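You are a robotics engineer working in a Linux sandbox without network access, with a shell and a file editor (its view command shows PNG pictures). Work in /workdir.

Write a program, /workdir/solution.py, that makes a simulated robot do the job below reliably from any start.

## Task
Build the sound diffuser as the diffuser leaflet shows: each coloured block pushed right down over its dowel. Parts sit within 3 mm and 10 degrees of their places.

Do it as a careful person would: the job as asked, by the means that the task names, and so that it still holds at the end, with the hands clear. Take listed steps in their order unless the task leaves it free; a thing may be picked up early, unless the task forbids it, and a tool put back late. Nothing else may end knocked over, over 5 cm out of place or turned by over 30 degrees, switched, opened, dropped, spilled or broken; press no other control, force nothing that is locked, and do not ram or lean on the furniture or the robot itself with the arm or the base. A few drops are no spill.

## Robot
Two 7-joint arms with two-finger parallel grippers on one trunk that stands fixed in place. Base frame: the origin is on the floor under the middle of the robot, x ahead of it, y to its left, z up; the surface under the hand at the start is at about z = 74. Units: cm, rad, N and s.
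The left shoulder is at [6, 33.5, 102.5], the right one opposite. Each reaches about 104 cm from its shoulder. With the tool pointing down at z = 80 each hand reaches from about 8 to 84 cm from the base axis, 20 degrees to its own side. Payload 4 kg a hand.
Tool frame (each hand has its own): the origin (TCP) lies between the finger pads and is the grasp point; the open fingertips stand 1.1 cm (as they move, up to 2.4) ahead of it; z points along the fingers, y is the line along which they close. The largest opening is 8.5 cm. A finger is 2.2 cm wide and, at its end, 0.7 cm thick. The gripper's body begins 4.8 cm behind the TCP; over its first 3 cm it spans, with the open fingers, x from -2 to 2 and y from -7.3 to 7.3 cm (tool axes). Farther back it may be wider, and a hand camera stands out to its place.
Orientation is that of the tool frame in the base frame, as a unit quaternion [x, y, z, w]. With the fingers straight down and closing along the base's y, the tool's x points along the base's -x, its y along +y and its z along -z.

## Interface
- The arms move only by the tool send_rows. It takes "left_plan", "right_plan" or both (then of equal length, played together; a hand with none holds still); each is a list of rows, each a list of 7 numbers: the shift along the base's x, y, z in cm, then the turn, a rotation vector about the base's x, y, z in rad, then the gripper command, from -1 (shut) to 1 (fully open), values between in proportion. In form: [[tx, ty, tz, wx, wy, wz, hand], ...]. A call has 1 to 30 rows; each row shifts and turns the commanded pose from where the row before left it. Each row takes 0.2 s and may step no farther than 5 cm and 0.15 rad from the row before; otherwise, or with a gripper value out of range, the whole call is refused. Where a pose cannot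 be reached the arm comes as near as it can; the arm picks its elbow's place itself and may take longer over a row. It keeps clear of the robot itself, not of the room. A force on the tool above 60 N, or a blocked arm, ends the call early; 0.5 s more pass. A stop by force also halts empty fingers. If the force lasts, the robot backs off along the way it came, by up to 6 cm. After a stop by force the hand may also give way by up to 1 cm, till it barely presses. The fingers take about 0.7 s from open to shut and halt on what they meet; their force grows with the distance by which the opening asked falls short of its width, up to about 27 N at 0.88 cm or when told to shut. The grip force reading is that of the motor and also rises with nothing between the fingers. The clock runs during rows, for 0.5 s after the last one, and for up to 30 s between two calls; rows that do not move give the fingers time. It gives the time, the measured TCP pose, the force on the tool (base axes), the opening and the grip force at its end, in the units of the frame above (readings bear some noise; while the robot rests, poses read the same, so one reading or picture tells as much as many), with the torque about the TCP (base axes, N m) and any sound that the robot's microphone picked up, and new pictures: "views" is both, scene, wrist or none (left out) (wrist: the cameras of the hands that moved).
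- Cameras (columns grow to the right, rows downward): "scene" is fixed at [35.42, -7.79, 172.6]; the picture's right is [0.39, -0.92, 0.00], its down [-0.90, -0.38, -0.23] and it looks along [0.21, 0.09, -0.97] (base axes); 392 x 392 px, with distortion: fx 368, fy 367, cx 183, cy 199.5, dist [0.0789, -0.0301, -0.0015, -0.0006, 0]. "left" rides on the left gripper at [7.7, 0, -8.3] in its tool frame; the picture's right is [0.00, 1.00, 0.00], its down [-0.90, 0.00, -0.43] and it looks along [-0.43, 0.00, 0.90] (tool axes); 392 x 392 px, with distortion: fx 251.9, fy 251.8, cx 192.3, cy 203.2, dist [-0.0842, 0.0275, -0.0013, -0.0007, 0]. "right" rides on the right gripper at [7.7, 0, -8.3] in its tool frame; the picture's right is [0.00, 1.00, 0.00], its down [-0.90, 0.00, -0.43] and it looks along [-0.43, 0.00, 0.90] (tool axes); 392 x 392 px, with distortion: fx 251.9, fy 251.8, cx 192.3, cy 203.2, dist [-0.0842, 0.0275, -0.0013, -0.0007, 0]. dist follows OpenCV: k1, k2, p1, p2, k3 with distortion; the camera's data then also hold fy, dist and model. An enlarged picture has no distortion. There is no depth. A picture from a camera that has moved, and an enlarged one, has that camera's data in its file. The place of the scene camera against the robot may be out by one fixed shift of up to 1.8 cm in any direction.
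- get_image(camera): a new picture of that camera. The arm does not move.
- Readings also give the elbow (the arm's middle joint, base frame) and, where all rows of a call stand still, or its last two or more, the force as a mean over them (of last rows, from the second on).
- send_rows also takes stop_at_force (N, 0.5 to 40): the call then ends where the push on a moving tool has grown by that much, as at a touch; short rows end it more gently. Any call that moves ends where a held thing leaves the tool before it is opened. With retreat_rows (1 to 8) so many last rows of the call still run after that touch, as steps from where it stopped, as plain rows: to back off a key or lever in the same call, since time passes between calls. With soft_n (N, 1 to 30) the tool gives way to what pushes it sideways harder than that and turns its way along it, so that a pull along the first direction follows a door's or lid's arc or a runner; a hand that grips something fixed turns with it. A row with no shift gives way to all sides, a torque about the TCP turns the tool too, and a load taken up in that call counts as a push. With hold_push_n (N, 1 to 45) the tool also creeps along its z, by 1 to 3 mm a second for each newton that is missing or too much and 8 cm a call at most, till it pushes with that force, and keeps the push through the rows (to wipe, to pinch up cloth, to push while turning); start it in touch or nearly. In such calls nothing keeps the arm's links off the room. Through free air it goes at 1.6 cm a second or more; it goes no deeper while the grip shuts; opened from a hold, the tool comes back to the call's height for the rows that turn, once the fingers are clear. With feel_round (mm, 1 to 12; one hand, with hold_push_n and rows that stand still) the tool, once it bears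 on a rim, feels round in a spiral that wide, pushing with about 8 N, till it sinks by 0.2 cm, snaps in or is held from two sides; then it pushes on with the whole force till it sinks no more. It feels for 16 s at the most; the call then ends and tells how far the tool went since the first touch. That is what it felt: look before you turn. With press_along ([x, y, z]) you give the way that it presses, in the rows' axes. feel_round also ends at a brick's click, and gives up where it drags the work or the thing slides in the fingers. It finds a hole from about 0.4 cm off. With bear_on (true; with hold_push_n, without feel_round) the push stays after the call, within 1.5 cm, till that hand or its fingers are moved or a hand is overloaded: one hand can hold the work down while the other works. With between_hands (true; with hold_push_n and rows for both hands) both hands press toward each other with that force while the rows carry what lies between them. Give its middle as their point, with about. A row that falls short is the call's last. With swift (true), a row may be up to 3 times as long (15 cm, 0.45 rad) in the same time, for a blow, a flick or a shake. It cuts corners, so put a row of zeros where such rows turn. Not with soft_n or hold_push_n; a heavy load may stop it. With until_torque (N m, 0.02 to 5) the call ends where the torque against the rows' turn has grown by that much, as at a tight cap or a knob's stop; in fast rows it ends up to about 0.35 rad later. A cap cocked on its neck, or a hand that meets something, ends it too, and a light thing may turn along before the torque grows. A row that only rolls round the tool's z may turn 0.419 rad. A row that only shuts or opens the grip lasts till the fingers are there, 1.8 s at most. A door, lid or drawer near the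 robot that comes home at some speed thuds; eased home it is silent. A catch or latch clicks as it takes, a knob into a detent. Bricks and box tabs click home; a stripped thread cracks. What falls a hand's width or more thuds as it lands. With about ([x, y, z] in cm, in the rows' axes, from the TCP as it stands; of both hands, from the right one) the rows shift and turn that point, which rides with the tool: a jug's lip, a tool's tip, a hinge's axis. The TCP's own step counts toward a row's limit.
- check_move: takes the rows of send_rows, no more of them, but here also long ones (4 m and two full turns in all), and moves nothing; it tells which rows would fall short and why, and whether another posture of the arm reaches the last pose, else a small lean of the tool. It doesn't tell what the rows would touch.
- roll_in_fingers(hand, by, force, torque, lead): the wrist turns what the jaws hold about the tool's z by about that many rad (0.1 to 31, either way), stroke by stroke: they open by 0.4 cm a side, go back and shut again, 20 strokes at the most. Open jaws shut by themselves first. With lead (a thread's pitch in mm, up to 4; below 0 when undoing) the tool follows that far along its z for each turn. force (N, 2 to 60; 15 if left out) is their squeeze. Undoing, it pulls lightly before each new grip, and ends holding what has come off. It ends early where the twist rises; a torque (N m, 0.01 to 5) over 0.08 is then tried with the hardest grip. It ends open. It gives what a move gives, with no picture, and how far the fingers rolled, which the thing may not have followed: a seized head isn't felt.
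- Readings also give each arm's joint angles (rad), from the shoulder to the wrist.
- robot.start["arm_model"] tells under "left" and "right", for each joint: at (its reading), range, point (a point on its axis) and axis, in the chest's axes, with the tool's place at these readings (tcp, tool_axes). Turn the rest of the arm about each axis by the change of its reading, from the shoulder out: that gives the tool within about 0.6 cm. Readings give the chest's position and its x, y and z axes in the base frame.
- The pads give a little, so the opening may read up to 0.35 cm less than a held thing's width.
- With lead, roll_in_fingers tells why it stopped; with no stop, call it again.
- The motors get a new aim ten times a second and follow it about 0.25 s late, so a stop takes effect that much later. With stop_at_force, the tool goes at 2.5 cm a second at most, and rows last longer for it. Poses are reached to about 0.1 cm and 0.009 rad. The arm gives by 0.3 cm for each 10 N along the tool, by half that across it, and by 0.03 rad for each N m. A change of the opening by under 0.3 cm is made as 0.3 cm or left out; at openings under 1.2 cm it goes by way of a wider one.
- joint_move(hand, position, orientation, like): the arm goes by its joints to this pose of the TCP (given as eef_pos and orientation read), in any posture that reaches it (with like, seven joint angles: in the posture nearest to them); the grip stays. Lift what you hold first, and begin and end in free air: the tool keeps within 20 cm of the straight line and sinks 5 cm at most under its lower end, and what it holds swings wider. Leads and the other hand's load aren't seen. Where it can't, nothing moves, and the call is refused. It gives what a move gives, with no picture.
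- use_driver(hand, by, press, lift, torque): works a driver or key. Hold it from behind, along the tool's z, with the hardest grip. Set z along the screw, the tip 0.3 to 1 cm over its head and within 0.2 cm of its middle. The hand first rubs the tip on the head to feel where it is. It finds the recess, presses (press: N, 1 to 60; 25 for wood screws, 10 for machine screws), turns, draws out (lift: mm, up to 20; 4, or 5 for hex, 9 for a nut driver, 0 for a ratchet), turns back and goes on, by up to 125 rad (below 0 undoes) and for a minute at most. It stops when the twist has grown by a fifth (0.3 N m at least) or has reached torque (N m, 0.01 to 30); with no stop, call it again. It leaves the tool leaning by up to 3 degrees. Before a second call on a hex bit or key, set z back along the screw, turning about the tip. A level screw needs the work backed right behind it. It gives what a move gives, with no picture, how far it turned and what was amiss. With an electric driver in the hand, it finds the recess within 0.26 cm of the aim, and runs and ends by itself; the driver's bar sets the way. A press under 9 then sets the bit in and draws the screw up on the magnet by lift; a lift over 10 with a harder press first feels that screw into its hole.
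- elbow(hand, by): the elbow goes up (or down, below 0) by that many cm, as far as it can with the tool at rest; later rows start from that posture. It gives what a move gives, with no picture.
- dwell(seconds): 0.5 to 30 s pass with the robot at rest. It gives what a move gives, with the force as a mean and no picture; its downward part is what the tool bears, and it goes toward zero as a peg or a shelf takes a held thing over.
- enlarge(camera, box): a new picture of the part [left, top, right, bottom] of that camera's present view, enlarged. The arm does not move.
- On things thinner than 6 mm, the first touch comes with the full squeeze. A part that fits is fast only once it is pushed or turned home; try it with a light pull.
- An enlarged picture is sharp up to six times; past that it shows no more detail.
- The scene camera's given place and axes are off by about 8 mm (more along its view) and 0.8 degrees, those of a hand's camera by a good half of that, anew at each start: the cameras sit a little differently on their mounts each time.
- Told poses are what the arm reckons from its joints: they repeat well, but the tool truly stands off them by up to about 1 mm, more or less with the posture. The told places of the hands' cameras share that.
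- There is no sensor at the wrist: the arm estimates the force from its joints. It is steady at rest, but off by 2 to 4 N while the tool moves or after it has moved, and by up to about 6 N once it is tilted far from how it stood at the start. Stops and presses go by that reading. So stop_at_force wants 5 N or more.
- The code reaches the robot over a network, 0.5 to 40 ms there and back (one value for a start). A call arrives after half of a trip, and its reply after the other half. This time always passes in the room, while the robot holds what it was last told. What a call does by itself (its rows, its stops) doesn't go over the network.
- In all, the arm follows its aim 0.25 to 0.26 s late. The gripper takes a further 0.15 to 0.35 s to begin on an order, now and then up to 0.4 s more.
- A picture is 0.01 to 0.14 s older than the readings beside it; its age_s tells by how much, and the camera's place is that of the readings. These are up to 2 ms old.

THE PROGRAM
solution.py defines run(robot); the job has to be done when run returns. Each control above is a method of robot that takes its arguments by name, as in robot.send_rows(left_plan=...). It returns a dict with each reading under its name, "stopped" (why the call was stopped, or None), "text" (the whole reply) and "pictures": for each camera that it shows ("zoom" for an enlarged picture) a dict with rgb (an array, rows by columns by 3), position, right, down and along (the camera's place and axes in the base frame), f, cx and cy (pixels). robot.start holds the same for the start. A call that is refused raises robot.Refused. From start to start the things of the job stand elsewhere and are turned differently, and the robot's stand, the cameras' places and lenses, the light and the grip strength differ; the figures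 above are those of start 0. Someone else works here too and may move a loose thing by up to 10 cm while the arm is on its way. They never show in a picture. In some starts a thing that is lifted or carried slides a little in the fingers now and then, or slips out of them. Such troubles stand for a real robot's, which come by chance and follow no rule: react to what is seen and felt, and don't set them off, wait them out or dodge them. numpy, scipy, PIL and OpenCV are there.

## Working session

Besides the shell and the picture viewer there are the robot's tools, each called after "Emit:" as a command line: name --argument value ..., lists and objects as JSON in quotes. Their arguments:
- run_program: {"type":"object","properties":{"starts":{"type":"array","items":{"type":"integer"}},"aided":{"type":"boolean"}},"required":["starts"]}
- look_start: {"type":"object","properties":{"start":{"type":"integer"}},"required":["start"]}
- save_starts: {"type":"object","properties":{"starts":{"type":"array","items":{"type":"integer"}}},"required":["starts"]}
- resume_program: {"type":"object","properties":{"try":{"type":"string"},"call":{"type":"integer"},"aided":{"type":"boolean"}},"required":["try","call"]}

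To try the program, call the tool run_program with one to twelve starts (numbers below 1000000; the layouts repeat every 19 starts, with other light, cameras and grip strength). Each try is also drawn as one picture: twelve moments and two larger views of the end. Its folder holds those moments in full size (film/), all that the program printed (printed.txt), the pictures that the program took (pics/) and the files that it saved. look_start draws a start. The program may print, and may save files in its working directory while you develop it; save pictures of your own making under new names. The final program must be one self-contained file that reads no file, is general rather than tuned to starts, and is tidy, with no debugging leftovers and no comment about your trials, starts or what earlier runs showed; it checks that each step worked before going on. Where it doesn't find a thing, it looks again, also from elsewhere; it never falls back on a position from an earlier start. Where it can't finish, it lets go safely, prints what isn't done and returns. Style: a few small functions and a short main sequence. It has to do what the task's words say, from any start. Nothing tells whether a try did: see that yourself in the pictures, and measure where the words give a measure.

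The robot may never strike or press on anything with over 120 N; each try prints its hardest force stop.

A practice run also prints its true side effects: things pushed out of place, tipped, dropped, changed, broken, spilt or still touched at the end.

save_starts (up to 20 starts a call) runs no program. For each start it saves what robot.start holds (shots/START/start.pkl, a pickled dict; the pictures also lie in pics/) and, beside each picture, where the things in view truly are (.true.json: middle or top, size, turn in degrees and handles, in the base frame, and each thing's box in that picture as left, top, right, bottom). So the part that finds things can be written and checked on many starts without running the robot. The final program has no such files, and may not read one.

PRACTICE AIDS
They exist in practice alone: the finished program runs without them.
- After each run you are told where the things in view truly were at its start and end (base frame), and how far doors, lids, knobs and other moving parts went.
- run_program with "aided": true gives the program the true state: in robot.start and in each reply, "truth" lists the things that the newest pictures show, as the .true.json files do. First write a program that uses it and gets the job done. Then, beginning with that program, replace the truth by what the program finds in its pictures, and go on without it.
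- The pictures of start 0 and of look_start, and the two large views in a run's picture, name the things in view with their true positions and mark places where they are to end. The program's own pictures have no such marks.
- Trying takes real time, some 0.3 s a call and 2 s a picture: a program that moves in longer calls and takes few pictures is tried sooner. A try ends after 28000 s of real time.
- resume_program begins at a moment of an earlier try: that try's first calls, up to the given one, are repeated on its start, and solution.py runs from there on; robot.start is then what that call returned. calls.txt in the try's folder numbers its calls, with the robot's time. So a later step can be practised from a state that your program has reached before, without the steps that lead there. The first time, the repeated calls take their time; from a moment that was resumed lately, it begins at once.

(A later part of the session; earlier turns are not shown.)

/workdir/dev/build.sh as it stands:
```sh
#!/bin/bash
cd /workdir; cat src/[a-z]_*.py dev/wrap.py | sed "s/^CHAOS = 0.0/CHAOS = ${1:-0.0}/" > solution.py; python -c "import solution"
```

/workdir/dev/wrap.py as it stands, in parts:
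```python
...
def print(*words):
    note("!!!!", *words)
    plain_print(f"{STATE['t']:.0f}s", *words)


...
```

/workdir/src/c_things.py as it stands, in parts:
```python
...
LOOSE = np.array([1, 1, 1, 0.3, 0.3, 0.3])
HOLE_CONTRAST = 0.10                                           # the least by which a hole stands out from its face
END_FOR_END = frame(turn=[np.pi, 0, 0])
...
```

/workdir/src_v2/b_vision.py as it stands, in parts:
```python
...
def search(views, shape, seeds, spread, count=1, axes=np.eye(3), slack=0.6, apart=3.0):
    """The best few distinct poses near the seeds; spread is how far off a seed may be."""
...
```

```bash
cd /workdir && python -c "
import pickle,numpy as np
L=pickle.load(open('runs/016_start26/log.pkl','rb'))
for rng,s in ((range(343,351),'left'),(range(379,386),'right'),(range(446,454),'left'),(range(481,487),'left')):
  for i in rng:
    n,a,r=L[i]
    p=a.get(s+'_plan')
    print(i,n,p and (len(p),np.sum(p,0)[:6].round(2).tolist(),p[0][6]), r.get(s+'_eef_pos'), r.get(s+'_opening'), r.get(s+'_grasp_force'), r.get(s+'_force'), (r.get('stopped') or '')[:50])
  print()
"; cat dev/slips.py; python dev/slips.py 016 2>&1 | tail -20
```

```text
343 send_rows (1, [0.0, 0.0, 0.0, 0.0, 0.0, 0.0], 0.20491071428571442) [75.1, 24.66, 90.47] 5.12 0.0 [-0.4, -0.2, 0.9] 
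344 send_rows (1, [-0.07, 0.01, 0.0, 0.0, 0.0, -0.01], 0.20491071428571442) [74.98, 24.66, 90.47] 5.12 0.1 [0.0, 0.0, 0.7] 
345 send_rows (1, [0.01, -0.01, -2.99, 0.0, 0.0, -0.0], 0.20491071428571442) [74.95, 24.64, 87.41] 5.12 0.0 [1.2, -0.6, 0.6] 
346 send_rows (10, [0.01, -0.01, -2.99, 0.0, 0.0, 0.0], 0.20491071428571442) [75.02, 24.62, 84.49] 5.12 0.0 [0.7, -0.8, 1.5] 
347 send_rows (5, [0.0, 0.0, 0.0, 0.0, 0.0, 0.0], -1.0) [75.02, 24.58, 84.5] 3.99 28.7 [0.6, -1.0, 4.0] 
348 send_rows (4, [0.0, 0.0, 9.6, 0.0, 0.0, -0.0], -1.0) [75.01, 24.58, 94.11] 2.92 0.7 [0.4, 0.1, 1.8] stopped in row 4 (left hand): the held thing left 
349 send_rows (3, [0.0, 0.0, 0.0, 0.0, 0.0, 0.0], -1.0) [75.01, 24.55, 94.1] 0.0 23.7 [0.7, 0.0, 1.5] 
350 send_rows (5, [0.0, 0.0, 0.0, 0.0, 0.0, 0.0], 0.20491071428571442) [75.01, 24.55, 94.1] 5.17 0.2 [0.6, 0.1, 1.6] 

379 send_rows (1, [0.04, 0.13, 0.0, -0.0, -0.0, 0.02], 0.20491071428571442) [64.22, -36.23, 90.49] 5.08 0.1 [-1.6, -0.5, -0.7] 
380 send_rows (1, [0.0, -0.01, -3.01, -0.0, -0.0, -0.0], 0.20491071428571442) [64.27, -36.19, 87.47] 5.12 0.0 [-0.9, 0.5, -0.2] 
381 send_rows (11, [-0.01, -0.01, -3.0, -0.0, -0.0, -0.0], 0.20491071428571442) [64.21, -36.26, 84.45] 5.08 0.1 [-0.6, -0.2, 0.6] 
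382 send_rows (5, [0.0, 0.0, 0.0, 0.0, 0.0, 0.0], -1.0) [64.21, -36.24, 84.46] 3.99 29.8 [-0.9, -0.2, 0.3] 
383 send_rows (4, [0.0, 0.0, 9.6, 0.0, 0.0, 0.0], -1.0) [64.21, -36.29, 94.13] 3.99 30.1 [-0.7, -0.4, -2.5] 
384 send_rows (12, [0.57, 28.28, -0.01, -0.0, -0.0, 0.77], -1.0) [64.51, -23.22, 94.05] 0.0 23.9 [0.3, -0.5, -0.8] stopped in row 6 (right hand): the held thing left
385 send_rows (3, [0.0, 0.0, 0.0, 0.0, 0.0, 0.0], -1.0) [64.49, -23.23, 94.07] 0.0 24.0 [0.3, -0.3, -0.5] 

446 send_rows (1, [0.0, 0.0, 0.0, 0.0, 0.0, 0.0], 0.20491071428571442) [75.13, 25.11, 90.49] 5.12 0.0 [1.5, -1.6, -0.2] 
447 send_rows (1, [-0.22, 0.08, 0.0, 0.0, -0.0, 0.01], 0.20491071428571442) [74.96, 25.24, 90.56] 5.12 0.0 [2.0, -2.1, 0.4] 
448 send_rows (1, [-0.01, -0.01, -2.98, 0.0, -0.0, 0.0], 0.20491071428571442) [74.85, 25.19, 87.57] 5.12 0.1 [0.7, -1.1, 1.2] 
449 send_rows (11, [0.0, 0.0, -3.0, 0.0, -0.0, 0.0], 0.20491071428571442) [74.87, 25.2, 84.51] 5.12 0.0 [0.9, -0.9, 2.4] 
450 send_rows (5, [0.0, 0.0, 0.0, 0.0, 0.0, 0.0], -1.0) [74.91, 25.15, 84.58] 3.99 29.5 [1.8, -1.1, 2.1] 
451 send_rows (4, [0.0, 0.0, 9.6, 0.0, 0.0, -0.0], -1.0) [74.85, 25.23, 94.2] 2.92 0.0 [1.7, -0.2, -0.2] stopped in row 4 (left hand): the held thing left 
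452 send_rows (3, [0.0, 0.0, 0.0, 0.0, 0.0, 0.0], -1.0) [74.84, 25.25, 94.17] 0.0 23.1 [1.6, -0.4, -0.1] stopped in row 2 (left hand): the held thing left 
453 send_rows (5, [0.0, 0.0, 0.0, 0.0, 0.0, 0.0], 0.20491071428571442) [74.84, 25.25, 94.17] 5.12 0.2 [1.5, -0.3, -0.2] 

481 send_rows (1, [0.03, -0.02, 0.0, -0.0, 0.0, 0.01], 0.20491071428571442) [74.62, 24.65, 90.5] 5.12 0.0 [0.8, -2.2, 2.1] 
482 send_rows (1, [0.01, -0.0, -3.01, -0.0, 0.0, 0.0], 0.20491071428571442) [74.63, 24.68, 87.47] 5.12 0.1 [1.8, -1.7, 0.4] 
483 send_rows (11, [0.01, -0.01, -3.0, -0.0, 0.0, 0.0], 0.20491071428571442) [74.63, 24.65, 84.5] 5.12 0.0 [1.6, -0.9, 3.6] 
484 send_rows (5, [0.0, 0.0, 0.0, 0.0, 0.0, 0.0], -1.0) [74.62, 24.64, 84.51] 3.99 29.4 [1.5, -0.9, 3.8] 
485 send_rows (4, [0.0, 0.0, 9.6, 0.0, 0.0, -0.0], -1.0) [74.58, 24.66, 93.99] 3.99 29.6 [1.5, -1.6, -0.2] 
486 send_rows (24, [-6.6, -19.52, 0.01, 0.0, 0.0, -1.8], -1.0) [68.17, 5.24, 94.1] 3.99 29.9 [1.8, 0.3, -1.0] 

import pickle,glob,numpy as np,os,sys
for d in sorted(sum((glob.glob('runs/%03d*'%int(a)) for a in sys.argv[1:]),[])):
    if not os.path.exists(d+'/log.pkl'): continue
    L=pickle.load(open(d+'/log.pkl','rb'))
    if len(L[0])!=3: continue
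    for i,(n,a,r) in enumerate(L):
        if 'left the tool' in (r.get('stopped') or ''):
            k=[k for k in a if k.endswith('_plan')][0]; side=k[:-5]
            j=i
            while j>0 and not (L[j][0]=='send_rows' and k in L[j][1] and L[j][1][k][0][6]>-1): j-=1
            p0=np.array(L[j+1][2][side+'_eef_pos']); p=np.array(r[side+'_eef_pos'])
            T=[x[2]['truth'] for x in L[i:i+14] if x[0]=='get_image' and 'truth' in x[2]]
            odd=[(t['name'][0],t['centre'],t['tilt']) for t in (T[0] if T else []) if t['tilt']>4]
            print(d[5:],i,'calls',i-j-1,'dt',round(r['time_s']-L[j+1][2]['time_s'],1),'from',p0.round(),'moved',(p-p0).round(0),odd)
016_start21 193 calls 2 dt 2.2 from [53. 30. 77.] moved [-2. -9.  5.] []
016_start26 70 calls 2 dt 2.7 from [53. 19. 77.] moved [ 9. -6. 10.] [('y', [58.1, 15.8, 76.0], 90)]
016_start26 348 calls 1 dt 1.5 from [75. 25. 84.] moved [-0.  0. 10.] []
016_start26 384 calls 2 dt 3.0 from [ 64. -36.  84.] moved [ 0. 13. 10.] []
016_start26 451 calls 1 dt 1.6 from [75. 25. 85.] moved [-0.  0. 10.] []
016_start26 452 calls 2 dt 2.2 from [75. 25. 85.] moved [-0.  0. 10.] []
016_start28 190 calls 1 dt 1.2 from [60. 29. 82.] moved [-0. -0.  7.] [('t', [67.1, 32.7, 76.0], 90)]
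016_start32 122 calls 2 dt 1.9 from [58. 27. 79.] moved [-0. -4.  5.] []
016_start32 329 calls 2 dt 3.7 from [76. -3. 82.] moved [-23.   1.  10.] [('t', [59.7, -0.8, 83.1], 34)]
```

```bash
cd /workdir && sed -i 's/^HOLE_CONTRAST = 0.10 /HOLE_CONTRAST = 0.22 /' src/c_things.py && grep -n "^HOLE" src/c_things.py && rm -rf src_v3 && cp -r src src_v3 && dev/build.sh 0.05
```

```text
8:HOLE_CONTRAST = 0.22                                           # the least by which a hole stands out from its face
```

Emit:
run_program --starts '[20,22,23,34,35,36,37,38]' --aided true

```text
start 20: the program ran to its end; ended at 628 s after 387 calls; force stops 0; side effects: none; picture: runs/017_start20/film.png
truly, at the start (base frame, cm): diffuser backboard middle [56.1, -7.2, 75.3], turned -179.0 degrees; yellow block middle [61.3, 17.0, 75.2], turned -107.0 degrees; yellow block middle [41.8, 2.7, 75.2], turned -84.0 degrees; yellow block middle [41.0, -12.2, 75.2], turned -61.0 degrees; yellow block middle [40.2, -20.1, 75.2], turned -87.0 degrees; red block middle [65.4, 10.2, 76.5], turned -68.0 degrees; red block middle [57.8, 10.5, 76.5], turned 91.0 degrees; red block middle [58.0, -21.5, 76.5], turned -99.0 degrees; red block middle [59.9, -33.8, 76.5], turned -86.0 degrees; teal block middle [63.8, 24.1, 77.7], turned -27.0 degrees; teal block middle [76.6, 9.2, 77.7], turned -118.0 degrees; teal block middle [65.3, -22.9, 77.7], turned -95.0 degrees; teal block middle [67.1, -34.0, 77.7], turned -63.0 degrees; white block middle [83.3, 21.9, 79.0], turned 132.0 degrees; white block middle [71.0, -3.6, 79.0], turned -79.0 degrees; white block middle [73.2, -11.5, 79.0], turned -108.0 degrees
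truly, at the end (base frame, cm): diffuser backboard middle [56.0, -7.1, 75.3], turned -179.0 degrees; yellow block middle [49.7, -1.7, 76.4], turned -180.0 degrees; yellow block middle [58.1, -5.7, 76.4], turned -90.0 degrees; yellow block middle [54.0, -9.9, 76.4], turned -89.0 degrees; yellow block middle [62.4, -14.0, 76.4], turned -180.0 degrees; red block middle [62.2, -1.6, 77.7], turned -89.0 degrees; red block middle [54.0, -5.8, 77.7], turned 90.0 degrees; red block middle [58.1, -9.9, 77.7], turned -89.0 degrees; red block middle [49.9, -14.1, 77.7], turned -89.0 degrees; teal block middle [53.9, -1.6, 78.9], turned -89.0 degrees; teal block middle [62.2, -5.7, 78.9], turned -89.0 degrees; teal block middle [58.2, -14.0, 78.9], turned -88.0 degrees; teal block middle [49.8, -10.0, 78.9], turned 1.0 degrees; white block middle [58.1, -1.6, 80.2], turned 91.0 degrees; white block middle [49.8, -5.8, 80.2], turned -89.0 degrees; white block middle [62.3, -9.9, 80.2], turned -89.0 degrees
67s the fingers met something above the yellow block
141s the yellow block slipped out of the fingers
628s the diffuser is built
done 628.1 cpu 87 calls 388

start 22: the program ran to its end; ended at 1001 s after 656 calls; force stops 0; side effects: none; picture: runs/017_start22/film.png
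truly, at the start (base frame, cm): diffuser backboard middle [68.5, -10.3, 75.3], turned -179.0 degrees; yellow block middle [55.2, 15.9, 75.2], turned -112.0 degrees; yellow block middle [56.0, 6.0, 75.2], turned -90.0 degrees; yellow block middle [55.2, -24.9, 75.2], turned -94.0 degrees; yellow block middle [51.1, -35.5, 75.2], turned 116.0 degrees; red block middle [62.9, 15.4, 76.5], turned -88.0 degrees; red block middle [54.7, -8.6, 76.5], turned -109.0 degrees; red block middle [62.2, -25.5, 76.5], turned -86.0 degrees; red block middle [64.6, -34.4, 76.5], turned -111.0 degrees; teal block middle [70.3, 13.3, 77.7], turned -84.0 degrees; teal block middle [70.0, 5.9, 77.7], turned -92.0 degrees; teal block middle [72.1, -24.3, 77.7], turned -88.0 degrees; teal block middle [72.4, -37.1, 77.7], turned 10.0 degrees; white block middle [74.8, 20.5, 79.0], turned 28.0 degrees; white block middle [82.0, 3.7, 79.0], turned -91.0 degrees; white block middle [82.7, -22.1, 79.0], turned -63.0 degrees
truly, at the end (base frame, cm): diffuser backboard middle [68.5, -10.3, 75.3], turned -180.0 degrees; yellow block middle [62.2, -4.8, 76.4], turned -90.0 degrees; yellow block middle [70.6, -8.9, 76.4], turned 0.0 degrees; yellow block middle [64.5, -21.8, 76.0], turned 108.0 degrees; yellow block middle [66.4, -13.0, 76.4], turned -179.0 degrees; red block middle [62.9, 15.4, 76.5], turned -88.0 degrees; red block middle [54.7, -8.6, 76.5], turned -109.0 degrees; red block middle [42.0, -19.9, 76.5], turned 0.0 degrees; red block middle [46.1, 4.2, 76.5], turned -90.0 degrees; teal block middle [70.3, 13.3, 77.7], turned -84.0 degrees; teal block middle [70.0, 5.9, 77.7], turned -92.0 degrees; teal block middle [42.1, -7.9, 77.7], turned -90.0 degrees; teal block middle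 [34.0, 4.2, 77.7], turned 90.0 degrees; white block middle [74.8, 20.5, 79.0], turned 28.0 degrees; white block middle [82.0, 3.7, 79.0], turned -91.0 degrees; white block middle [42.1, 16.2, 79.0], turned 120.0 degrees
114s the yellow block slipped out of the fingers
251s the yellow block slipped out of the fingers
443s the white block slipped out of the fingers
542s the right hand did not get where it should: None
593s the right hand did not get where it should: None
641s the right hand did not get where it should: None
692s the right hand did not get where it should: None
742s the right hand did not get where it should: None
791s the right hand did not get where it should: None
794s the right hand did not get where it should: CHAOS: the held thing left the tool
797s the right hand did not get where it should: CHAOS: the held thing left the tool
845s the right hand did not get where it should: None
946s the right hand did not get where it should: None
998s the right hand did not get where it should: None
1001s not done: no block sits in these cells (column, row): [(0, 0), (0, 1), (0, 2), (0, 3), (1, 0), (1, 2), (1, 3), (2, 0), (2, 1), (2, 3), (3, 1), (3, 2), (3, 3)]
done 1001.1 cpu 139 calls 657

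start 23: the program ran to its end; ended at 1097 s after 629 calls; force stops 0; side effects: none; picture: runs/017_start23/film.png
truly, at the start (base frame, cm): diffuser backboard middle [67.2, -1.5, 75.3], turned 174.0 degrees; yellow block middle [50.8, 25.6, 75.2], turned -72.0 degrees; yellow block middle [50.9, 15.9, 75.2], turned -101.0 degrees; yellow block middle [46.4, -11.3, 75.2], turned -81.0 degrees; yellow block middle [47.4, -24.0, 75.2], turned -138.0 degrees; red block middle [60.3, 25.1, 76.5], turned -142.0 degrees; red block middle [49.4, 3.0, 76.5], turned -84.0 degrees; red block middle [58.7, -16.7, 76.5], turned -85.0 degrees; red block middle [60.4, -26.9, 76.5], turned -94.0 degrees; teal block middle [67.8, 23.8, 77.7], turned -103.0 degrees; teal block middle [65.5, 15.5, 77.7], turned -102.0 degrees; teal block middle [66.0, -16.4, 77.7], turned -120.0 degrees; teal block middle [66.6, -29.5, 77.7], turned -108.0 degrees; white block middle [75.0, 23.3, 79.0], turned -110.0 degrees; white block middle [77.2, 14.7, 79.0], turned -87.0 degrees; white block middle [75.8, -16.3, 79.0], turned -101.0 degrees
truly, at the end (base frame, cm): diffuser backboard middle [67.1, -1.5, 75.3], turned 174.0 degrees; yellow block middle [42.0, -8.3, 76.0], turned 120.0 degrees; yellow block middle [69.7, -2.2, 77.2], turned -179.0 degrees; yellow block middle [61.4, 4.6, 76.4], turned -96.0 degrees; yellow block middle [64.7, -4.1, 76.4], turned -95.0 degrees; red block middle [60.3, 25.1, 76.5], turned -142.0 degrees; red block middle [49.4, 3.0, 76.5], turned -84.0 degrees; red block middle [58.7, -16.7, 76.5], turned -85.0 degrees; red block middle [60.4, -26.9, 76.5], turned -94.0 degrees; teal block middle [67.8, 23.8, 77.7], turned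 -103.0 degrees; teal block middle [65.5, 15.6, 77.7], turned -102.0 degrees; teal block middle [66.0, -16.4, 77.7], turned -120.0 degrees; teal block middle [66.6, -29.5, 77.7], turned -108.0 degrees; white block middle [75.0, 23.3, 79.0], turned -110.0 degrees; white block middle [46.0, 16.1, 79.0], turned -90.0 degrees; white block middle [75.8, -16.3, 79.0], turned -101.0 degrees
76s the fingers missed the yellow block
162s the yellow block slipped out of the fingers
226s the yellow block slipped out of the fingers
307s no hand can get at the yellow block
468s the white block slipped out of the fingers
599s no hand can get at the yellow block
659s no hand can get at the yellow block
719s no hand can get at the yellow block
781s no hand can get at the yellow block
847s no hand can get at the yellow block
907s no hand can get at the yellow block
970s no hand can get at the yellow block
1030s no hand can get at the yellow block
1091s no hand can get at the yellow block
1097s not done: no block sits in these cells (column, row): [(0, 0), (0, 1), (0, 2), (0, 3), (1, 0), (1, 1), (1, 2), (1, 3), (2, 0), (2, 1), (2, 3), (3, 1), (3, 2), (3, 3)]
done 1096.6 cpu 275 calls 630

start 34: the program ran to its end; ended at 656 s after 400 calls; force stops 0; side effects: none; picture: runs/017_start34/film.png
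truly, at the start (base frame, cm): diffuser backboard middle [53.9, 4.1, 75.3], turned -167.0 degrees; yellow block middle [47.0, 25.9, 75.2], turned -60.0 degrees; yellow block middle [57.6, 19.6, 75.2], turned -92.0 degrees; yellow block middle [56.5, -14.3, 75.2], turned -88.0 degrees; yellow block middle [56.9, -22.1, 75.2], turned -22.0 degrees; red block middle [62.7, 31.3, 76.5], turned -97.0 degrees; red block middle [72.1, 17.0, 76.5], turned -67.0 degrees; red block middle [71.6, -16.1, 76.5], turned -92.0 degrees; red block middle [63.1, -11.6, 76.5], turned -77.0 degrees; teal block middle [73.6, 31.6, 77.7], turned -93.0 degrees; teal block middle [72.8, 7.9, 77.7], turned 69.0 degrees; teal block middle [70.7, -2.7, 77.7], turned -154.0 degrees; teal block middle [73.4, -23.2, 77.7], turned -49.0 degrees; white block middle [77.9, 24.6, 79.0], turned -86.0 degrees; white block middle [83.7, 7.5, 79.0], turned -102.0 degrees; white block middle [80.1, -6.5, 79.0], turned -40.0 degrees
truly, at the end (base frame, cm): diffuser backboard middle [53.9, 4.1, 75.3], turned -167.0 degrees; yellow block middle [46.6, 8.1, 76.4], turned -77.0 degrees; yellow block middle [55.6, 5.8, 76.4], turned -77.0 degrees; yellow block middle [61.5, -1.3, 76.4], turned -78.0 degrees; yellow block middle [52.5, 0.9, 76.4], turned 13.0 degrees; red block middle [51.6, 5.0, 77.7], turned -167.0 degrees; red block middle [58.7, 10.8, 77.7], turned -77.0 degrees; red block middle [56.5, 1.9, 77.7], turned -77.0 degrees; red block middle [49.3, -4.0, 77.7], turned -77.0 degrees; teal block middle [50.6, 9.0, 78.9], turned -167.0 degrees; teal block middle [59.7, 6.8, 78.9], turned 103.0 degrees; teal block middle [57.4, -2.2, 78.9], turned -167.0 degrees; teal block middle [48.4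, 0.0, 78.9], turned 13.0 degrees; white block middle [54.7, 10.0, 80.2], turned -77.0 degrees; white block middle [60.6, 2.7, 80.2], turned -78.0 degrees; white block middle [47.5, 4.0, 80.2], turned 13.0 degrees
191s the fingers missed the red block
406s the teal block slipped out of the fingers
656s the diffuser is built
done 655.8 cpu 72 calls 401

start 35: the program ran to its end; ended at 1063 s after 643 calls; force stops 0; side effects: none; picture: runs/017_start35/film.png
truly, at the start (base frame, cm): diffuser backboard middle [62.9, -1.0, 75.3], turned 87.0 degrees; yellow block middle [42.2, 20.3, 75.2], turned -89.0 degrees; yellow block middle [47.5, 5.0, 75.2], turned -116.0 degrees; yellow block middle [45.4, -9.6, 75.2], turned -105.0 degrees; yellow block middle [49.4, -18.1, 75.2], turned -149.0 degrees; red block middle [59.5, 27.3, 76.5], turned -97.0 degrees; red block middle [58.2, 19.0, 76.5], turned -73.0 degrees; red block middle [66.5, -17.1, 76.5], turned -120.0 degrees; red block middle [60.4, -28.9, 76.5], turned -103.0 degrees; teal block middle [69.8, 30.6, 77.7], turned 46.0 degrees; teal block middle [66.7, 17.6, 77.7], turned -100.0 degrees; teal block middle [77.0, -14.7, 77.7], turned -76.0 degrees; teal block middle [67.1, -27.8, 77.7], turned -63.0 degrees; white block middle [77.5, 23.8, 79.0], turned -64.0 degrees; white block middle [75.6, 15.7, 79.0], turned -105.0 degrees; white block middle [74.6, -22.3, 79.0], turned -101.0 degrees
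truly, at the end (base frame, cm): diffuser backboard middle [62.6, -1.1, 75.3], turned 87.0 degrees; yellow block middle [60.0, 1.2, 76.4], turned -93.0 degrees; yellow block middle [63.9, -3.2, 76.4], turned -93.0 degrees; yellow block middle [55.3, -6.9, 76.4], turned -94.0 degrees; yellow block middle [68.5, 4.9, 76.4], turned 177.0 degrees; red block middle [56.0, 5.5, 77.7], turned 177.0 degrees; red block middle [64.1, 0.9, 77.7], turned -93.0 degrees; red block middle [67.8, -7.6, 77.7], turned -93.0 degrees; red block middle [59.7, -3.0, 77.7], turned -93.0 degrees; teal block middle [55.6, -2.8, 78.9], turned -3.0 degrees; teal block middle [60.2, 5.3, 78.9], turned -93.0 degrees; teal block middle [68.2, 0.7, 78.9], turned -3.0 degrees; teal block middle [63.7, -7.4, 78.9], turned -4.0 degrees; white block middle [59.5, -7.2, 80.2], turned 177.0 degrees; white block middle [64.4, 5.1, 80.2], turned 177.0 degrees; white block middle [55.8, 1.4, 80.2], turned -94.0 degrees
188s the red block slipped out of the fingers
400s the teal block slipped out of the fingers
581s the teal block slipped out of the fingers
770s the white block slipped out of the fingers
867s the white block slipped out of the fingers
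1063s the diffuser is built
done 1063.3 cpu 148 calls 644

start 36: the program ran to its end; ended at 2004 s after 1075 calls; force stops 0; side effects: none; picture: runs/017_start36/film.png
truly, at the start (base frame, cm): diffuser backboard middle [67.0, 0.2, 75.3], turned 89.0 degrees; yellow block middle [43.7, 22.9, 75.2], turned -142.0 degrees; yellow block middle [42.6, 4.4, 75.2], turned -78.0 degrees; yellow block middle [50.3, -11.4, 75.2], turned 147.0 degrees; yellow block middle [43.3, -19.4, 75.2], turned -58.0 degrees; red block middle [66.3, 24.8, 76.5], turned -90.0 degrees; red block middle [57.5, 18.2, 76.5], turned -97.0 degrees; red block middle [58.8, -15.4, 76.5], turned -104.0 degrees; red block middle [58.4, -28.3, 76.5], turned -118.0 degrees; teal block middle [72.2, 23.6, 77.7], turned -12.0 degrees; teal block middle [67.2, 13.4, 77.7], turned -79.0 degrees; teal block middle [67.0, -14.5, 77.7], turned -115.0 degrees; teal block middle [66.0, -25.1, 77.7], turned -94.0 degrees; white block middle [78.5, 21.7, 79.0], turned -87.0 degrees; white block middle [74.0, 13.9, 79.0], turned -93.0 degrees; white block middle [74.2, -14.7, 79.0], turned -83.0 degrees
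truly, at the end (base frame, cm): diffuser backboard middle [66.6, 0.2, 75.3], turned 89.0 degrees; yellow block middle [72.2, 6.3, 76.4], turned 178.0 degrees; yellow block middle [63.9, 2.3, 76.4], turned -91.0 degrees; yellow block middle [59.6, -5.9, 76.4], turned 179.0 degrees; yellow block middle [68.0, -1.9, 76.4], turned -91.0 degrees; red block middle [68.0, 2.2, 77.7], turned -90.0 degrees; red block middle [59.8, 6.5, 77.7], turned -90.0 degrees; red block middle [63.8, -1.8, 77.7], turned -91.0 degrees; red block middle [72.0, -6.1, 77.7], turned -1.0 degrees; teal block middle [72.1, 2.2, 78.9], turned 0.0 degrees; teal block middle [63.9, 6.5, 78.9], turned -90.0 degrees; teal block middle [67.9, -6.1, 78.9], turned -91.0 degrees; teal block middle [59.6, -1.8, 78.9], turned -91.0 degrees; white block middle [68.1, 6.4, 80.2], turned -90.0 degrees; white block middle [59.7, 2.3, 80.2], turned -91.0 degrees; white block middle [63.8, -6.0, 80.2], turned -92.0 degrees
272s the red block slipped out of the fingers
594s no loose white block is found
821s no loose white block is found
1044s no loose white block is found
1274s no loose white block is found
1499s no loose white block is found
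1720s no loose white block is found
1945s no loose white block is found
2004s ile "solution.py", line 957, in survey
    views = list(itertools.islice(bench.views_of(np.r_[spot[:2], TABLE]), 4))
  File "solution.py", line 824, in views_of
    pose = hand.viewpoint(spot, swing, height, aslant, self.obstacles())
  File "solution.py", line 754, in viewpoint
    if self.strain(pose) < 3.5 and clear(carried(pose, hand_boxes(WIDE)), obstacles, 2) and self.can_reach([pose]):
                                                                                            ~~~~~~~~~~~~~~^^^^^^^^
  File "solution.py", line 688, in can_reach
    return "every row is in reach" in self.robot.check_move(**{f"{self.side}_plan": self.rows(poses[:30])})["text"]
                                      ~~~~~~~~~~~~~~~~~~~~~^^^^^^^^^^^^^^^^^^^^^^^^^^^^^^^^^^^^^^^^^^^^^^^^
  File "solution.py", line 1442, in call
    raise RuntimeError("practice time limit")
RuntimeError: practice time limit

done 2003.9 cpu 578 calls 1076

start 37: the program ran to its end; ended at 628 s after 376 calls; force stops 0; side effects: none; picture: runs/017_start37/film.png
truly, at the start (base frame, cm): diffuser backboard middle [65.0, -2.3, 75.3], turned -94.0 degrees; yellow block middle [54.4, 26.3, 75.2], turned -69.0 degrees; yellow block middle [40.5, 6.5, 75.2], turned -99.0 degrees; yellow block middle [51.2, -21.5, 75.2], turned -97.0 degrees; yellow block middle [39.7, -26.4, 75.2], turned 172.0 degrees; red block middle [61.4, 28.9, 76.5], turned -38.0 degrees; red block middle [58.7, 13.7, 76.5], turned -98.0 degrees; red block middle [48.3, -5.7, 76.5], turned -81.0 degrees; red block middle [66.8, -33.3, 76.5], turned -81.0 degrees; teal block middle [66.5, 21.8, 77.7], turned -91.0 degrees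; teal block middle [65.4, 15.2, 77.7], turned -74.0 degrees; teal block middle [69.9, -16.9, 77.7], turned -77.0 degrees; teal block middle [59.8, -22.8, 77.7], turned -99.0 degrees; white block middle [73.5, 23.4, 79.0], turned -80.0 degrees; white block middle [77.6, 17.0, 79.0], turned -105.0 degrees; white block middle [77.7, -17.2, 79.0], turned -109.0 degrees
truly, at the end (base frame, cm): diffuser backboard middle [64.8, -2.3, 75.3], turned -94.0 degrees; yellow block middle [72.2, 3.4, 76.4], turned -93.0 degrees; yellow block middle [63.6, -0.2, 76.4], turned -94.0 degrees; yellow block middle [67.5, -4.6, 76.4], turned -94.0 degrees; yellow block middle [58.9, -8.2, 76.4], turned 176.0 degrees; red block middle [59.7, 4.3, 77.7], turned 176.0 degrees; red block middle [67.8, -0.4, 77.7], turned -93.0 degrees; red block middle [63.4, -4.3, 77.7], turned -93.0 degrees; red block middle [71.4, -9.0, 77.7], turned -94.0 degrees; teal block middle [71.9, -0.7, 78.9], turned -93.0 degrees; teal block middle [63.9, 4.0, 78.9], turned 176.0 degrees; teal block middle [67.2, -8.7, 78.9], turned -94.0 degrees; teal block middle [59.2, -4.0, 78.9], turned -94.0 degrees; white block middle [59.5, 0.1, 80.2], turned -94.0 degrees; white block middle [68.1, 3.7, 80.2], turned -93.0 degrees; white block middle [71.6, -4.9, 80.2], turned -94.0 degrees
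628s the diffuser is built
done 628.1 cpu 71 calls 377

start 38: the program ran to its end; ended at 840 s after 495 calls; force stops 0; side effects: none; picture: runs/017_start38/film.png
truly, at the start (base frame, cm): diffuser backboard middle [68.8, -2.6, 75.3], turned -95.0 degrees; yellow block middle [38.4, 12.5, 75.2], turned 23.0 degrees; yellow block middle [44.0, 4.3, 75.2], turned -120.0 degrees; yellow block middle [46.6, -11.9, 75.2], turned -88.0 degrees; yellow block middle [50.0, -33.5, 75.2], turned 76.0 degrees; red block middle [67.0, 19.4, 76.5], turned -98.0 degrees; red block middle [51.3, 2.3, 76.5], turned -17.0 degrees; red block middle [59.2, -17.5, 76.5], turned -84.0 degrees; red block middle [47.4, -24.2, 76.5], turned -83.0 degrees; teal block middle [66.7, 26.1, 77.7], turned -118.0 degrees; teal block middle [66.0, 11.3, 77.7], turned -88.0 degrees; teal block middle [67.3, -17.6, 77.7], turned -102.0 degrees; teal block middle [61.4, -30.4, 77.7], turned -87.0 degrees; white block middle [76.6, 25.9, 79.0], turned -96.0 degrees; white block middle [75.1, 10.9, 79.0], turned 2.0 degrees; white block middle [75.9, -17.5, 79.0], turned -99.0 degrees
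truly, at the end (base frame, cm): diffuser backboard middle [68.7, -2.6, 75.3], turned -95.0 degrees; yellow block middle [67.5, -0.4, 76.4], turned -4.0 degrees; yellow block middle [76.1, 3.1, 76.4], turned -95.0 degrees; yellow block middle [62.7, -8.3, 76.4], turned 176.0 degrees; yellow block middle [71.3, -4.9, 76.4], turned 86.0 degrees; red block middle [63.7, 4.1, 77.7], turned -95.0 degrees; red block middle [71.6, -0.7, 77.7], turned -4.0 degrees; red block middle [75.1, -9.4, 77.7], turned 176.0 degrees; red block middle [67.2, -4.5, 77.7], turned -94.0 degrees; teal block middle [67.9, 3.7, 78.9], turned 176.0 degrees; teal block middle [75.8, -1.1, 78.9], turned -94.0 degrees; teal block middle [71.0, -9.0, 78.9], turned -94.0 degrees; teal block middle [63.1, -4.2, 78.9], turned -5.0 degrees; white block middle [72.0, 3.4, 80.2], turned -95.0 degrees; white block middle [63.4, -0.1, 80.2], turned -4.0 degrees; white block middle [66.9, -8.7, 80.2], turned -94.0 degrees
74s the yellow block slipped out of the fingers
364s the white block slipped out of the fingers
467s the red block slipped out of the fingers
840s the diffuser is built
done 839.7 cpu 124 calls 496
```

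```bash
cd /workdir && grep -v "recheck\|cell\|board\|load\|lowered" runs/017_start36/notes.txt | awk '$2<830' | cut -c1-170 | grep -v "hole\|calibrate"; python - <<'E'
import json
for c in ['scene','left','right']:
    for t in json.load(open(f'/workdir/shots/17/pics/000_{c}.true.json'))['things']:
        if 'white' in t['name']: print(c,t['centre'])
E
```

```text
   5    5.3 plan 1.0 rtwywyrttrywywtr [ 85.7 -13.3  88.4]
  20   22.3 mount [-0.5427, 0.2747, -0.0109, -0.0056, 0.0012, 0.0017] 1.4 0.46
  33   41.1 mount [0.0901, 0.3245, 0.3922, -0.0012, -0.0024, -0.004] 1.0 0.41
  44   62.0 found yellow lean 0 s0.85 v1.00 at [ 50.2  -11.45  75.25] 56.5 | y [-0.1  -0.05  0.05] tilt0
  44   62.0 found yellow lean 0 s0.82 v1.00 at [42.62  4.48 75.25] 12.4 | y [0.02 0.08 0.05] tilt0
  44   62.0 found yellow lean 0 s0.82 v1.00 at [43.71 22.99 75.25] 37.6 | y [0.01 0.09 0.05] tilt0
  44   62.0 found yellow lean 0 s0.81 v1.00 at [ 43.15 -19.49  75.25] 31.7 | y [-0.15 -0.09  0.05] tilt0
  44   62.0 found red lean 0 s0.89 v1.00 at [ 58.71 -15.49  76.5 ] 75.8 | r [-0.09 -0.09 -0.  ] tilt0
  44   62.0 found red lean 0 s0.87 v1.00 at [ 58.33 -28.45  76.5 ] 61.9 | r [-0.07 -0.15 -0.  ] tilt0
  44   62.0 found red lean 0 s0.85 v1.00 at [57.62 18.26 76.5 ] 82.2 | r [ 0.12  0.06 -0.  ] tilt0
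  44   62.0 found red lean 0 s0.75 v1.00 at [66.45 24.82 76.5 ] -0.0 | r [ 0.15  0.02 -0.  ] tilt0
  44   62.0 found teal lean 0 s0.92 v0.91 at [72.34 23.58 77.75] 76.8 | t [ 0.14 -0.02  0.05] tilt0
  44   62.0 found teal lean 0 s0.89 v1.00 at [ 66.95 -14.64  77.75] 64.6 | t [-0.05 -0.14  0.05] tilt0
  44   62.0 found teal lean 0 s0.88 v1.00 at [67.27 13.36 77.75] 9.7 | t [ 0.07 -0.04  0.05] tilt0
  44   62.0 found teal lean 0 s0.88 v1.00 at [ 65.9  -25.23  77.75] -3.4 | t [-0.1  -0.13  0.05] tilt0
  44   62.0 found white lean 0 s0.76 v0.86 at [78.63 21.61 79.  ] 1.6 | w [ 0.13 -0.09  0.  ] tilt0
  44   62.0 found white lean 0 s0.75 v0.96 at [74.04 13.83 79.  ] 85.5 | w [ 0.04 -0.07  0.  ] tilt0
  44   62.0 found white lean 0 s0.74 v1.00 at [ 78.71 -24.12  79.  ] -0.0 | w [ 4.51 -9.42  0.  ] tilt0
  44   62.0 found white lean 0 s0.72 v1.00 at [ 74.12 -14.8   79.  ] 8.4 | w [-0.08 -0.1   0.  ] tilt0
  44   62.0 MOVE right yellow (0, 3) 1.0 0
  60   87.3 MOVE right yellow (2, 2) 1.3 10
  80  114.3 MOVE right yellow (1, 1) 1.7 10
  96  140.5 MOVE right yellow (3, 0) 7.9 30
 114  170.9 beside 1.26 [0.18 0.   0.  ]
 116  174.1 beside 0.0 [-0.18  0.    0.  ]
 120  178.8 MOVE right red (1, 2) 1.0 0
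 136  202.7 MOVE left red (3, 3) 1.1 0
 153  229.1 MOVE left red (2, 1) 1.6 10
 169  256.4 MOVE right red (0, 0) 3.3 10
 178  272.3    STOP CHAOS: the held thing left the tool
 178  272.3 !!!! the red block slipped out of the fingers
 192  292.2 found red lean 0 s0.87 v1.00 at [ 58.09 -28.48  76.5 ] 63.5 | r [-0.11 -0.08 -0.  ] tilt0
 192  292.2 found teal lean 0 s0.92 v1.00 at [72.35 23.56 77.75] 76.5 | t [ 0.15 -0.04  0.05] tilt0
 192  292.2 found teal lean 0 s0.91 v1.00 at [ 66.96 -14.63  77.75] 64.4 | t [-0.04 -0.13  0.05] tilt0
 192  292.2 found teal lean 0 s0.89 v1.00 at [67.26 13.35 77.75] 10.6 | t [ 0.06 -0.05  0.05] tilt0
 192  292.2 found teal lean 0 s0.87 v1.00 at [ 65.89 -25.24  77.75] -3.3 | t [-0.11 -0.14  0.05] tilt0
 192  292.2 found white lean 0 s0.78 v1.00 at [ 78.71 -24.13  79.  ] -0.1 | w [ 4.51 -9.43 -0.  ] tilt0
 192  292.2 found white lean 0 s0.74 v0.96 at [74.04 13.84 79.  ] -4.3 | w [ 0.04 -0.06  0.  ] tilt0
 192  292.2 found white lean 0 s0.71 v0.86 at [78.62 21.6  79.  ] 2.1 | w [ 0.12 -0.1   0.  ] tilt0
 192  292.2 found white lean 0 s0.69 v1.00 at [ 74.14 -14.8   79.  ] 8.4 | w [-0.06 -0.1   0.  ] tilt0
 204  307.2 MOVE right red (0, 0) 4.7 10
 224  344.5 beside 1.35 [0.18 0.   0.  ]
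 226  347.9 beside 0.05 [-0.18  0.    0.  ]
 230  352.2 MOVE right teal (0, 1) 0.9 10
 251  383.9 MOVE right teal (1, 3) 1.1 0
 267  410.5 MOVE left teal (3, 2) 1.3 0
 284  438.9 MOVE left teal (2, 0) 3.1 20
 301  468.3 MOVE left white (2, 3) 1.9 10
 317  494.2 MOVE right white (0, 2) 2.3 10
 334  525.4 MOVE right white (1, 0) 3.2 20
 350  552.2 MOVE left white (3, 1) 3.3 20
 379  594.0 !!!! no loose white block is found
 491  820.8 !!!! no loose white block is found
  File "solution.py", line 824, in views_of
  File "solution.py", line 754, in viewpoint
                                                                                            ~~~~~~~~~~~~~~^^^^^^^^
  File "solution.py", line 688, in can_reach
    return "every row is in reach" in self.robot.check_move(**{f"{self.side}_plan": self.rows(poses[:30])})["text"]
                                      ~~~~~~~~~~~~~~~~~~~~~^^^^^^^^^^^^^^^^^^^^^^^^^^^^^^^^^^^^^^^^^^^^^^^^
  File "solution.py", line 1442, in call

scene [78.5, 21.7, 79.0]
scene [74.0, 13.9, 79.0]
scene [74.2, -14.7, 79.0]
left [78.5, 21.7, 79.0]
left [74.0, 13.9, 79.0]
left [74.2, -14.7, 79.0]
right [78.5, 21.7, 79.0]
right [74.0, 13.9, 79.0]
right [74.2, -14.7, 79.0]
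```

View /workdir/runs/017_start36/film.png

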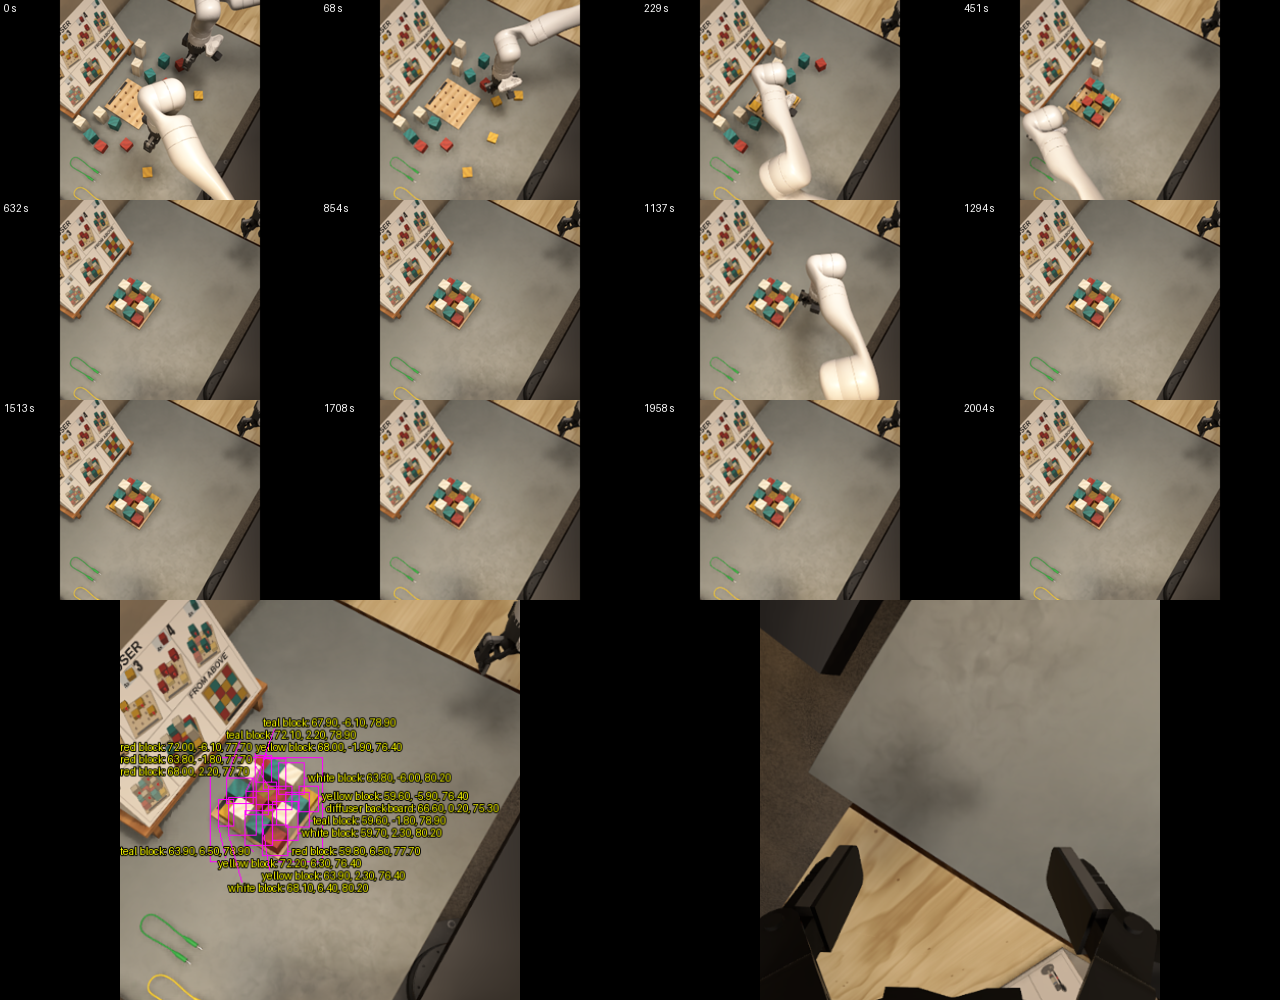

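```bash
cd /workdir && awk '$2>570 && $2<830' runs/017_start36/notes.txt | cut -c1-170 | grep "cell\|!!!\|board" | head -60; grep -h " cell " runs/016_*/notes.txt runs/010*/notes.txt | python -c "
import sys,re,numpy as np
a=[]
for l in sys.stdin:
    m=re.search(r'\[(.*?)\] s(\S+) v(\S+)',l); d=np.array(m[1].split(),float); a.append([float(m[2]),float(m[3]),np.linalg.norm(d[:3])])
a=np.array(a); print(len(a)); ok=a[:,2]<0.6
print(np.percentile(a[ok],[0,1,5,50,95,99,100],axis=0)); print((~ok).sum(), a[~ok][np.argsort(-a[~ok,0])][:15])
"
```

```text
 361  570.6 board [0.13  0.041 0.018] s0.67 v0.48 at [66.62  0.22 75.21] 89.8 | d [ 0.02  0.02 -0.09] tilt0
 367  582.6 board [-0.006 -0.012  0.002] s0.73 v0.45 at [66.61  0.2  75.22] 89.9 | d [ 0.01  0.   -0.08] tilt0
 367  582.6 cell (3, 1) [-0.041 -0.    -0.004  0.    -0.     0.004] s0.88 v0.54 at [67.97  6.46 80.2 ] 90.1 | w [-0.13  0.06 -0.  ] tilt0
 379  594.0 cell (0, 0) [-0.049  0.068 -0.174 -0.     0.    -0.009] s0.91 v0.15 at [72.11 -6.   77.53] 89.4 | r [ 0.11  0.1  -0.17] tilt0
 379  594.0 cell (0, 1) [-0.021  0.068 -0.111 -0.002  0.    -0.012] s0.88 v0.37 at [67.96 -6.   78.84] 89.2 | t [ 0.06  0.1  -0.06] tilt0
 379  594.0 cell (0, 2) [-0.027  0.097 -0.016 -0.003 -0.    -0.02 ] s0.30 v0.60 at [63.78 -5.96 80.18] 88.7 | w [-0.02  0.04 -0.02] tilt0
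 379  594.0 cell (0, 3) [-0.053  0.063 -0.108 -0.    -0.    -0.013] s0.44 v0.53 at [59.58 -5.98 76.34] 89.1 | y [-0.02 -0.08 -0.06] tilt0
 379  594.0 cell (1, 0) [-0.057  0.037  0.003 -0.    -0.    -0.01 ] s0.56 v0.59 at [72.11 -1.86 80.2 ] 89.3 | t [ 0.01 -4.06  1.3 ] tilt0
 379  594.0 cell (1, 1) [-0.065  0.08  -0.071 -0.     0.    -0.003] s0.70 v0.16 at [67.93 -1.81 76.38] 89.7 | y [-0.07  0.09 -0.02] tilt0
 379  594.0 cell (1, 2) [-0.036  0.129 -0.132 -0.     0.    -0.006] s0.90 v0.48 at [63.78 -1.75 77.57] 89.5 | r [-0.02  0.05 -0.13] tilt0
 379  594.0 cell (1, 3) [-0.061  0.122 -0.076  0.    -0.001 -0.011] s0.88 v0.54 at [59.58 -1.75 78.87] 89.2 | t [-0.02  0.05 -0.03] tilt0
 379  594.0 cell (2, 0) [-0.049  0.09  -0.161 -0.    -0.001  0.007] s0.88 v0.44 at [72.13  2.37 78.79] 90.3 | t [ 0.03  0.17 -0.11] tilt0
 379  594.0 cell (2, 1) [-0.022  0.038 -0.077 -0.    -0.001  0.008] s0.85 v0.45 at [67.98  2.33 77.62] 90.3 | r [-0.02  0.13 -0.08] tilt0
 379  594.0 cell (2, 2) [-0.061  0.065 -0.048 -0.    -0.    -0.003] s0.64 v0.11 at [63.77  2.36 76.4 ] 89.7 | y [-0.13  0.06  0.  ] tilt0
 379  594.0 cell (2, 3) [-0.031  0.066 -0.015 -0.     0.004  0.003] s0.53 v0.68 at [59.62  2.37 80.19] 90.0 | w [-0.08  0.07 -0.01] tilt0
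 379  594.0 cell (3, 0) [-0.022  0.012 -0.02  -0.     0.    -0.01 ] s0.73 v0.10 at [72.17  6.47 76.43] 89.3 | y [-0.03  0.17  0.03] tilt0
 379  594.0 cell (3, 1) [-0.022  0.085 -0.108  0.001 -0.001  0.005] s0.82 v0.53 at [67.99  6.55 80.09] 90.2 | w [-0.11  0.15 -0.11] tilt0
 379  594.0 cell (3, 2) [-0.019  0.088 -0.101 -0.001 -0.001  0.009] s0.84 v0.40 at [63.82  6.56 78.85] 90.4 | t [-0.08  0.06 -0.05] tilt0
 379  594.0 cell (3, 3) [-0.034  0.107 -0.102 -0.001  0.     0.008] s0.92 v0.28 at [59.63  6.59 77.6 ] 90.3 | r [-0.17  0.09 -0.1 ] tilt0
 379  594.0 !!!! no loose white block is found
 383  618.1 scene board s0.79 v1.00 at [66.51  0.17 75.25] 88.8 | d [-0.09 -0.03 -0.05] tilt0
 386  627.2 board [-0.071  0.163  0.015] s0.67 v1.00 at [66.57  0.27 75.18] 89.7 | d [-0.03  0.07 -0.12] tilt0
 402  646.1 cell (0, 2) [ 0.021 -0.026 -0.012 -0.     0.    -0.017] s0.75 v0.11 at [63.77 -6.01 80.19] 88.7 | w [-0.03 -0.01 -0.01] tilt0
 415  673.3 cell (0, 2) [ 0.056  0.025 -0.044 -0.003 -0.001 -0.014] s0.34 v0.58 at [63.8  -5.96 80.16] 88.9 | w [ 0.    0.04 -0.04] tilt0
 427  696.5 cell (0, 2) [-0.02   0.283  0.133  0.    -0.001 -0.019] s0.28 v0.37 at [63.73 -5.7  80.33] 88.7 | w [-0.07  0.3   0.13] tilt0
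 440  722.6 cell (0, 2) [ 0.026 -0.111 -0.035 -0.    -0.    -0.01 ] s0.78 v0.05 at [63.77 -6.09 80.16] 89.1 | w [-0.03 -0.09 -0.04] tilt0
 453  747.9 cell (0, 2) [0. 0. 0. 0. 0. 0.] s0.00 v0.00 at [63.75 -5.98 80.2 ] 89.7 | w [-0.05  0.02  0.  ] tilt0
 465  771.2 cell (0, 2) [ 0.045 -0.008  0.013 -0.003 -0.001 -0.015] s0.21 v0.61 at [63.79 -5.99 80.21] 88.8 | w [-0.01  0.01  0.01] tilt0
 478  796.0 cell (0, 2) [-0.014 -0.012 -0.023  0.     0.001 -0.024] s0.67 v0.15 at [63.73 -5.99 80.18] 88.4 | w [-0.07  0.01 -0.02] tilt0
 491  820.8 cell (0, 2) [0. 0. 0. 0. 0. 0.] s0.00 v0.00 at [63.75 -5.98 80.2 ] 89.7 | w [-0.05  0.02  0.  ] tilt0
 491  820.8 !!!! no loose white block is found
668
[[0.         0.         0.        ]
 [0.         0.         0.        ]
 [0.02       0.11       0.0237065 ]
 [0.87       0.61       0.09211949]
 [0.95       1.         0.31687477]
 [0.96       1.         0.3881729 ]
 [0.97       1.         0.51061727]]
3 [[0.22       0.62       2.52513148]
 [0.21       0.49       2.57424358]
 [0.13       0.14       0.8824636 ]]
```

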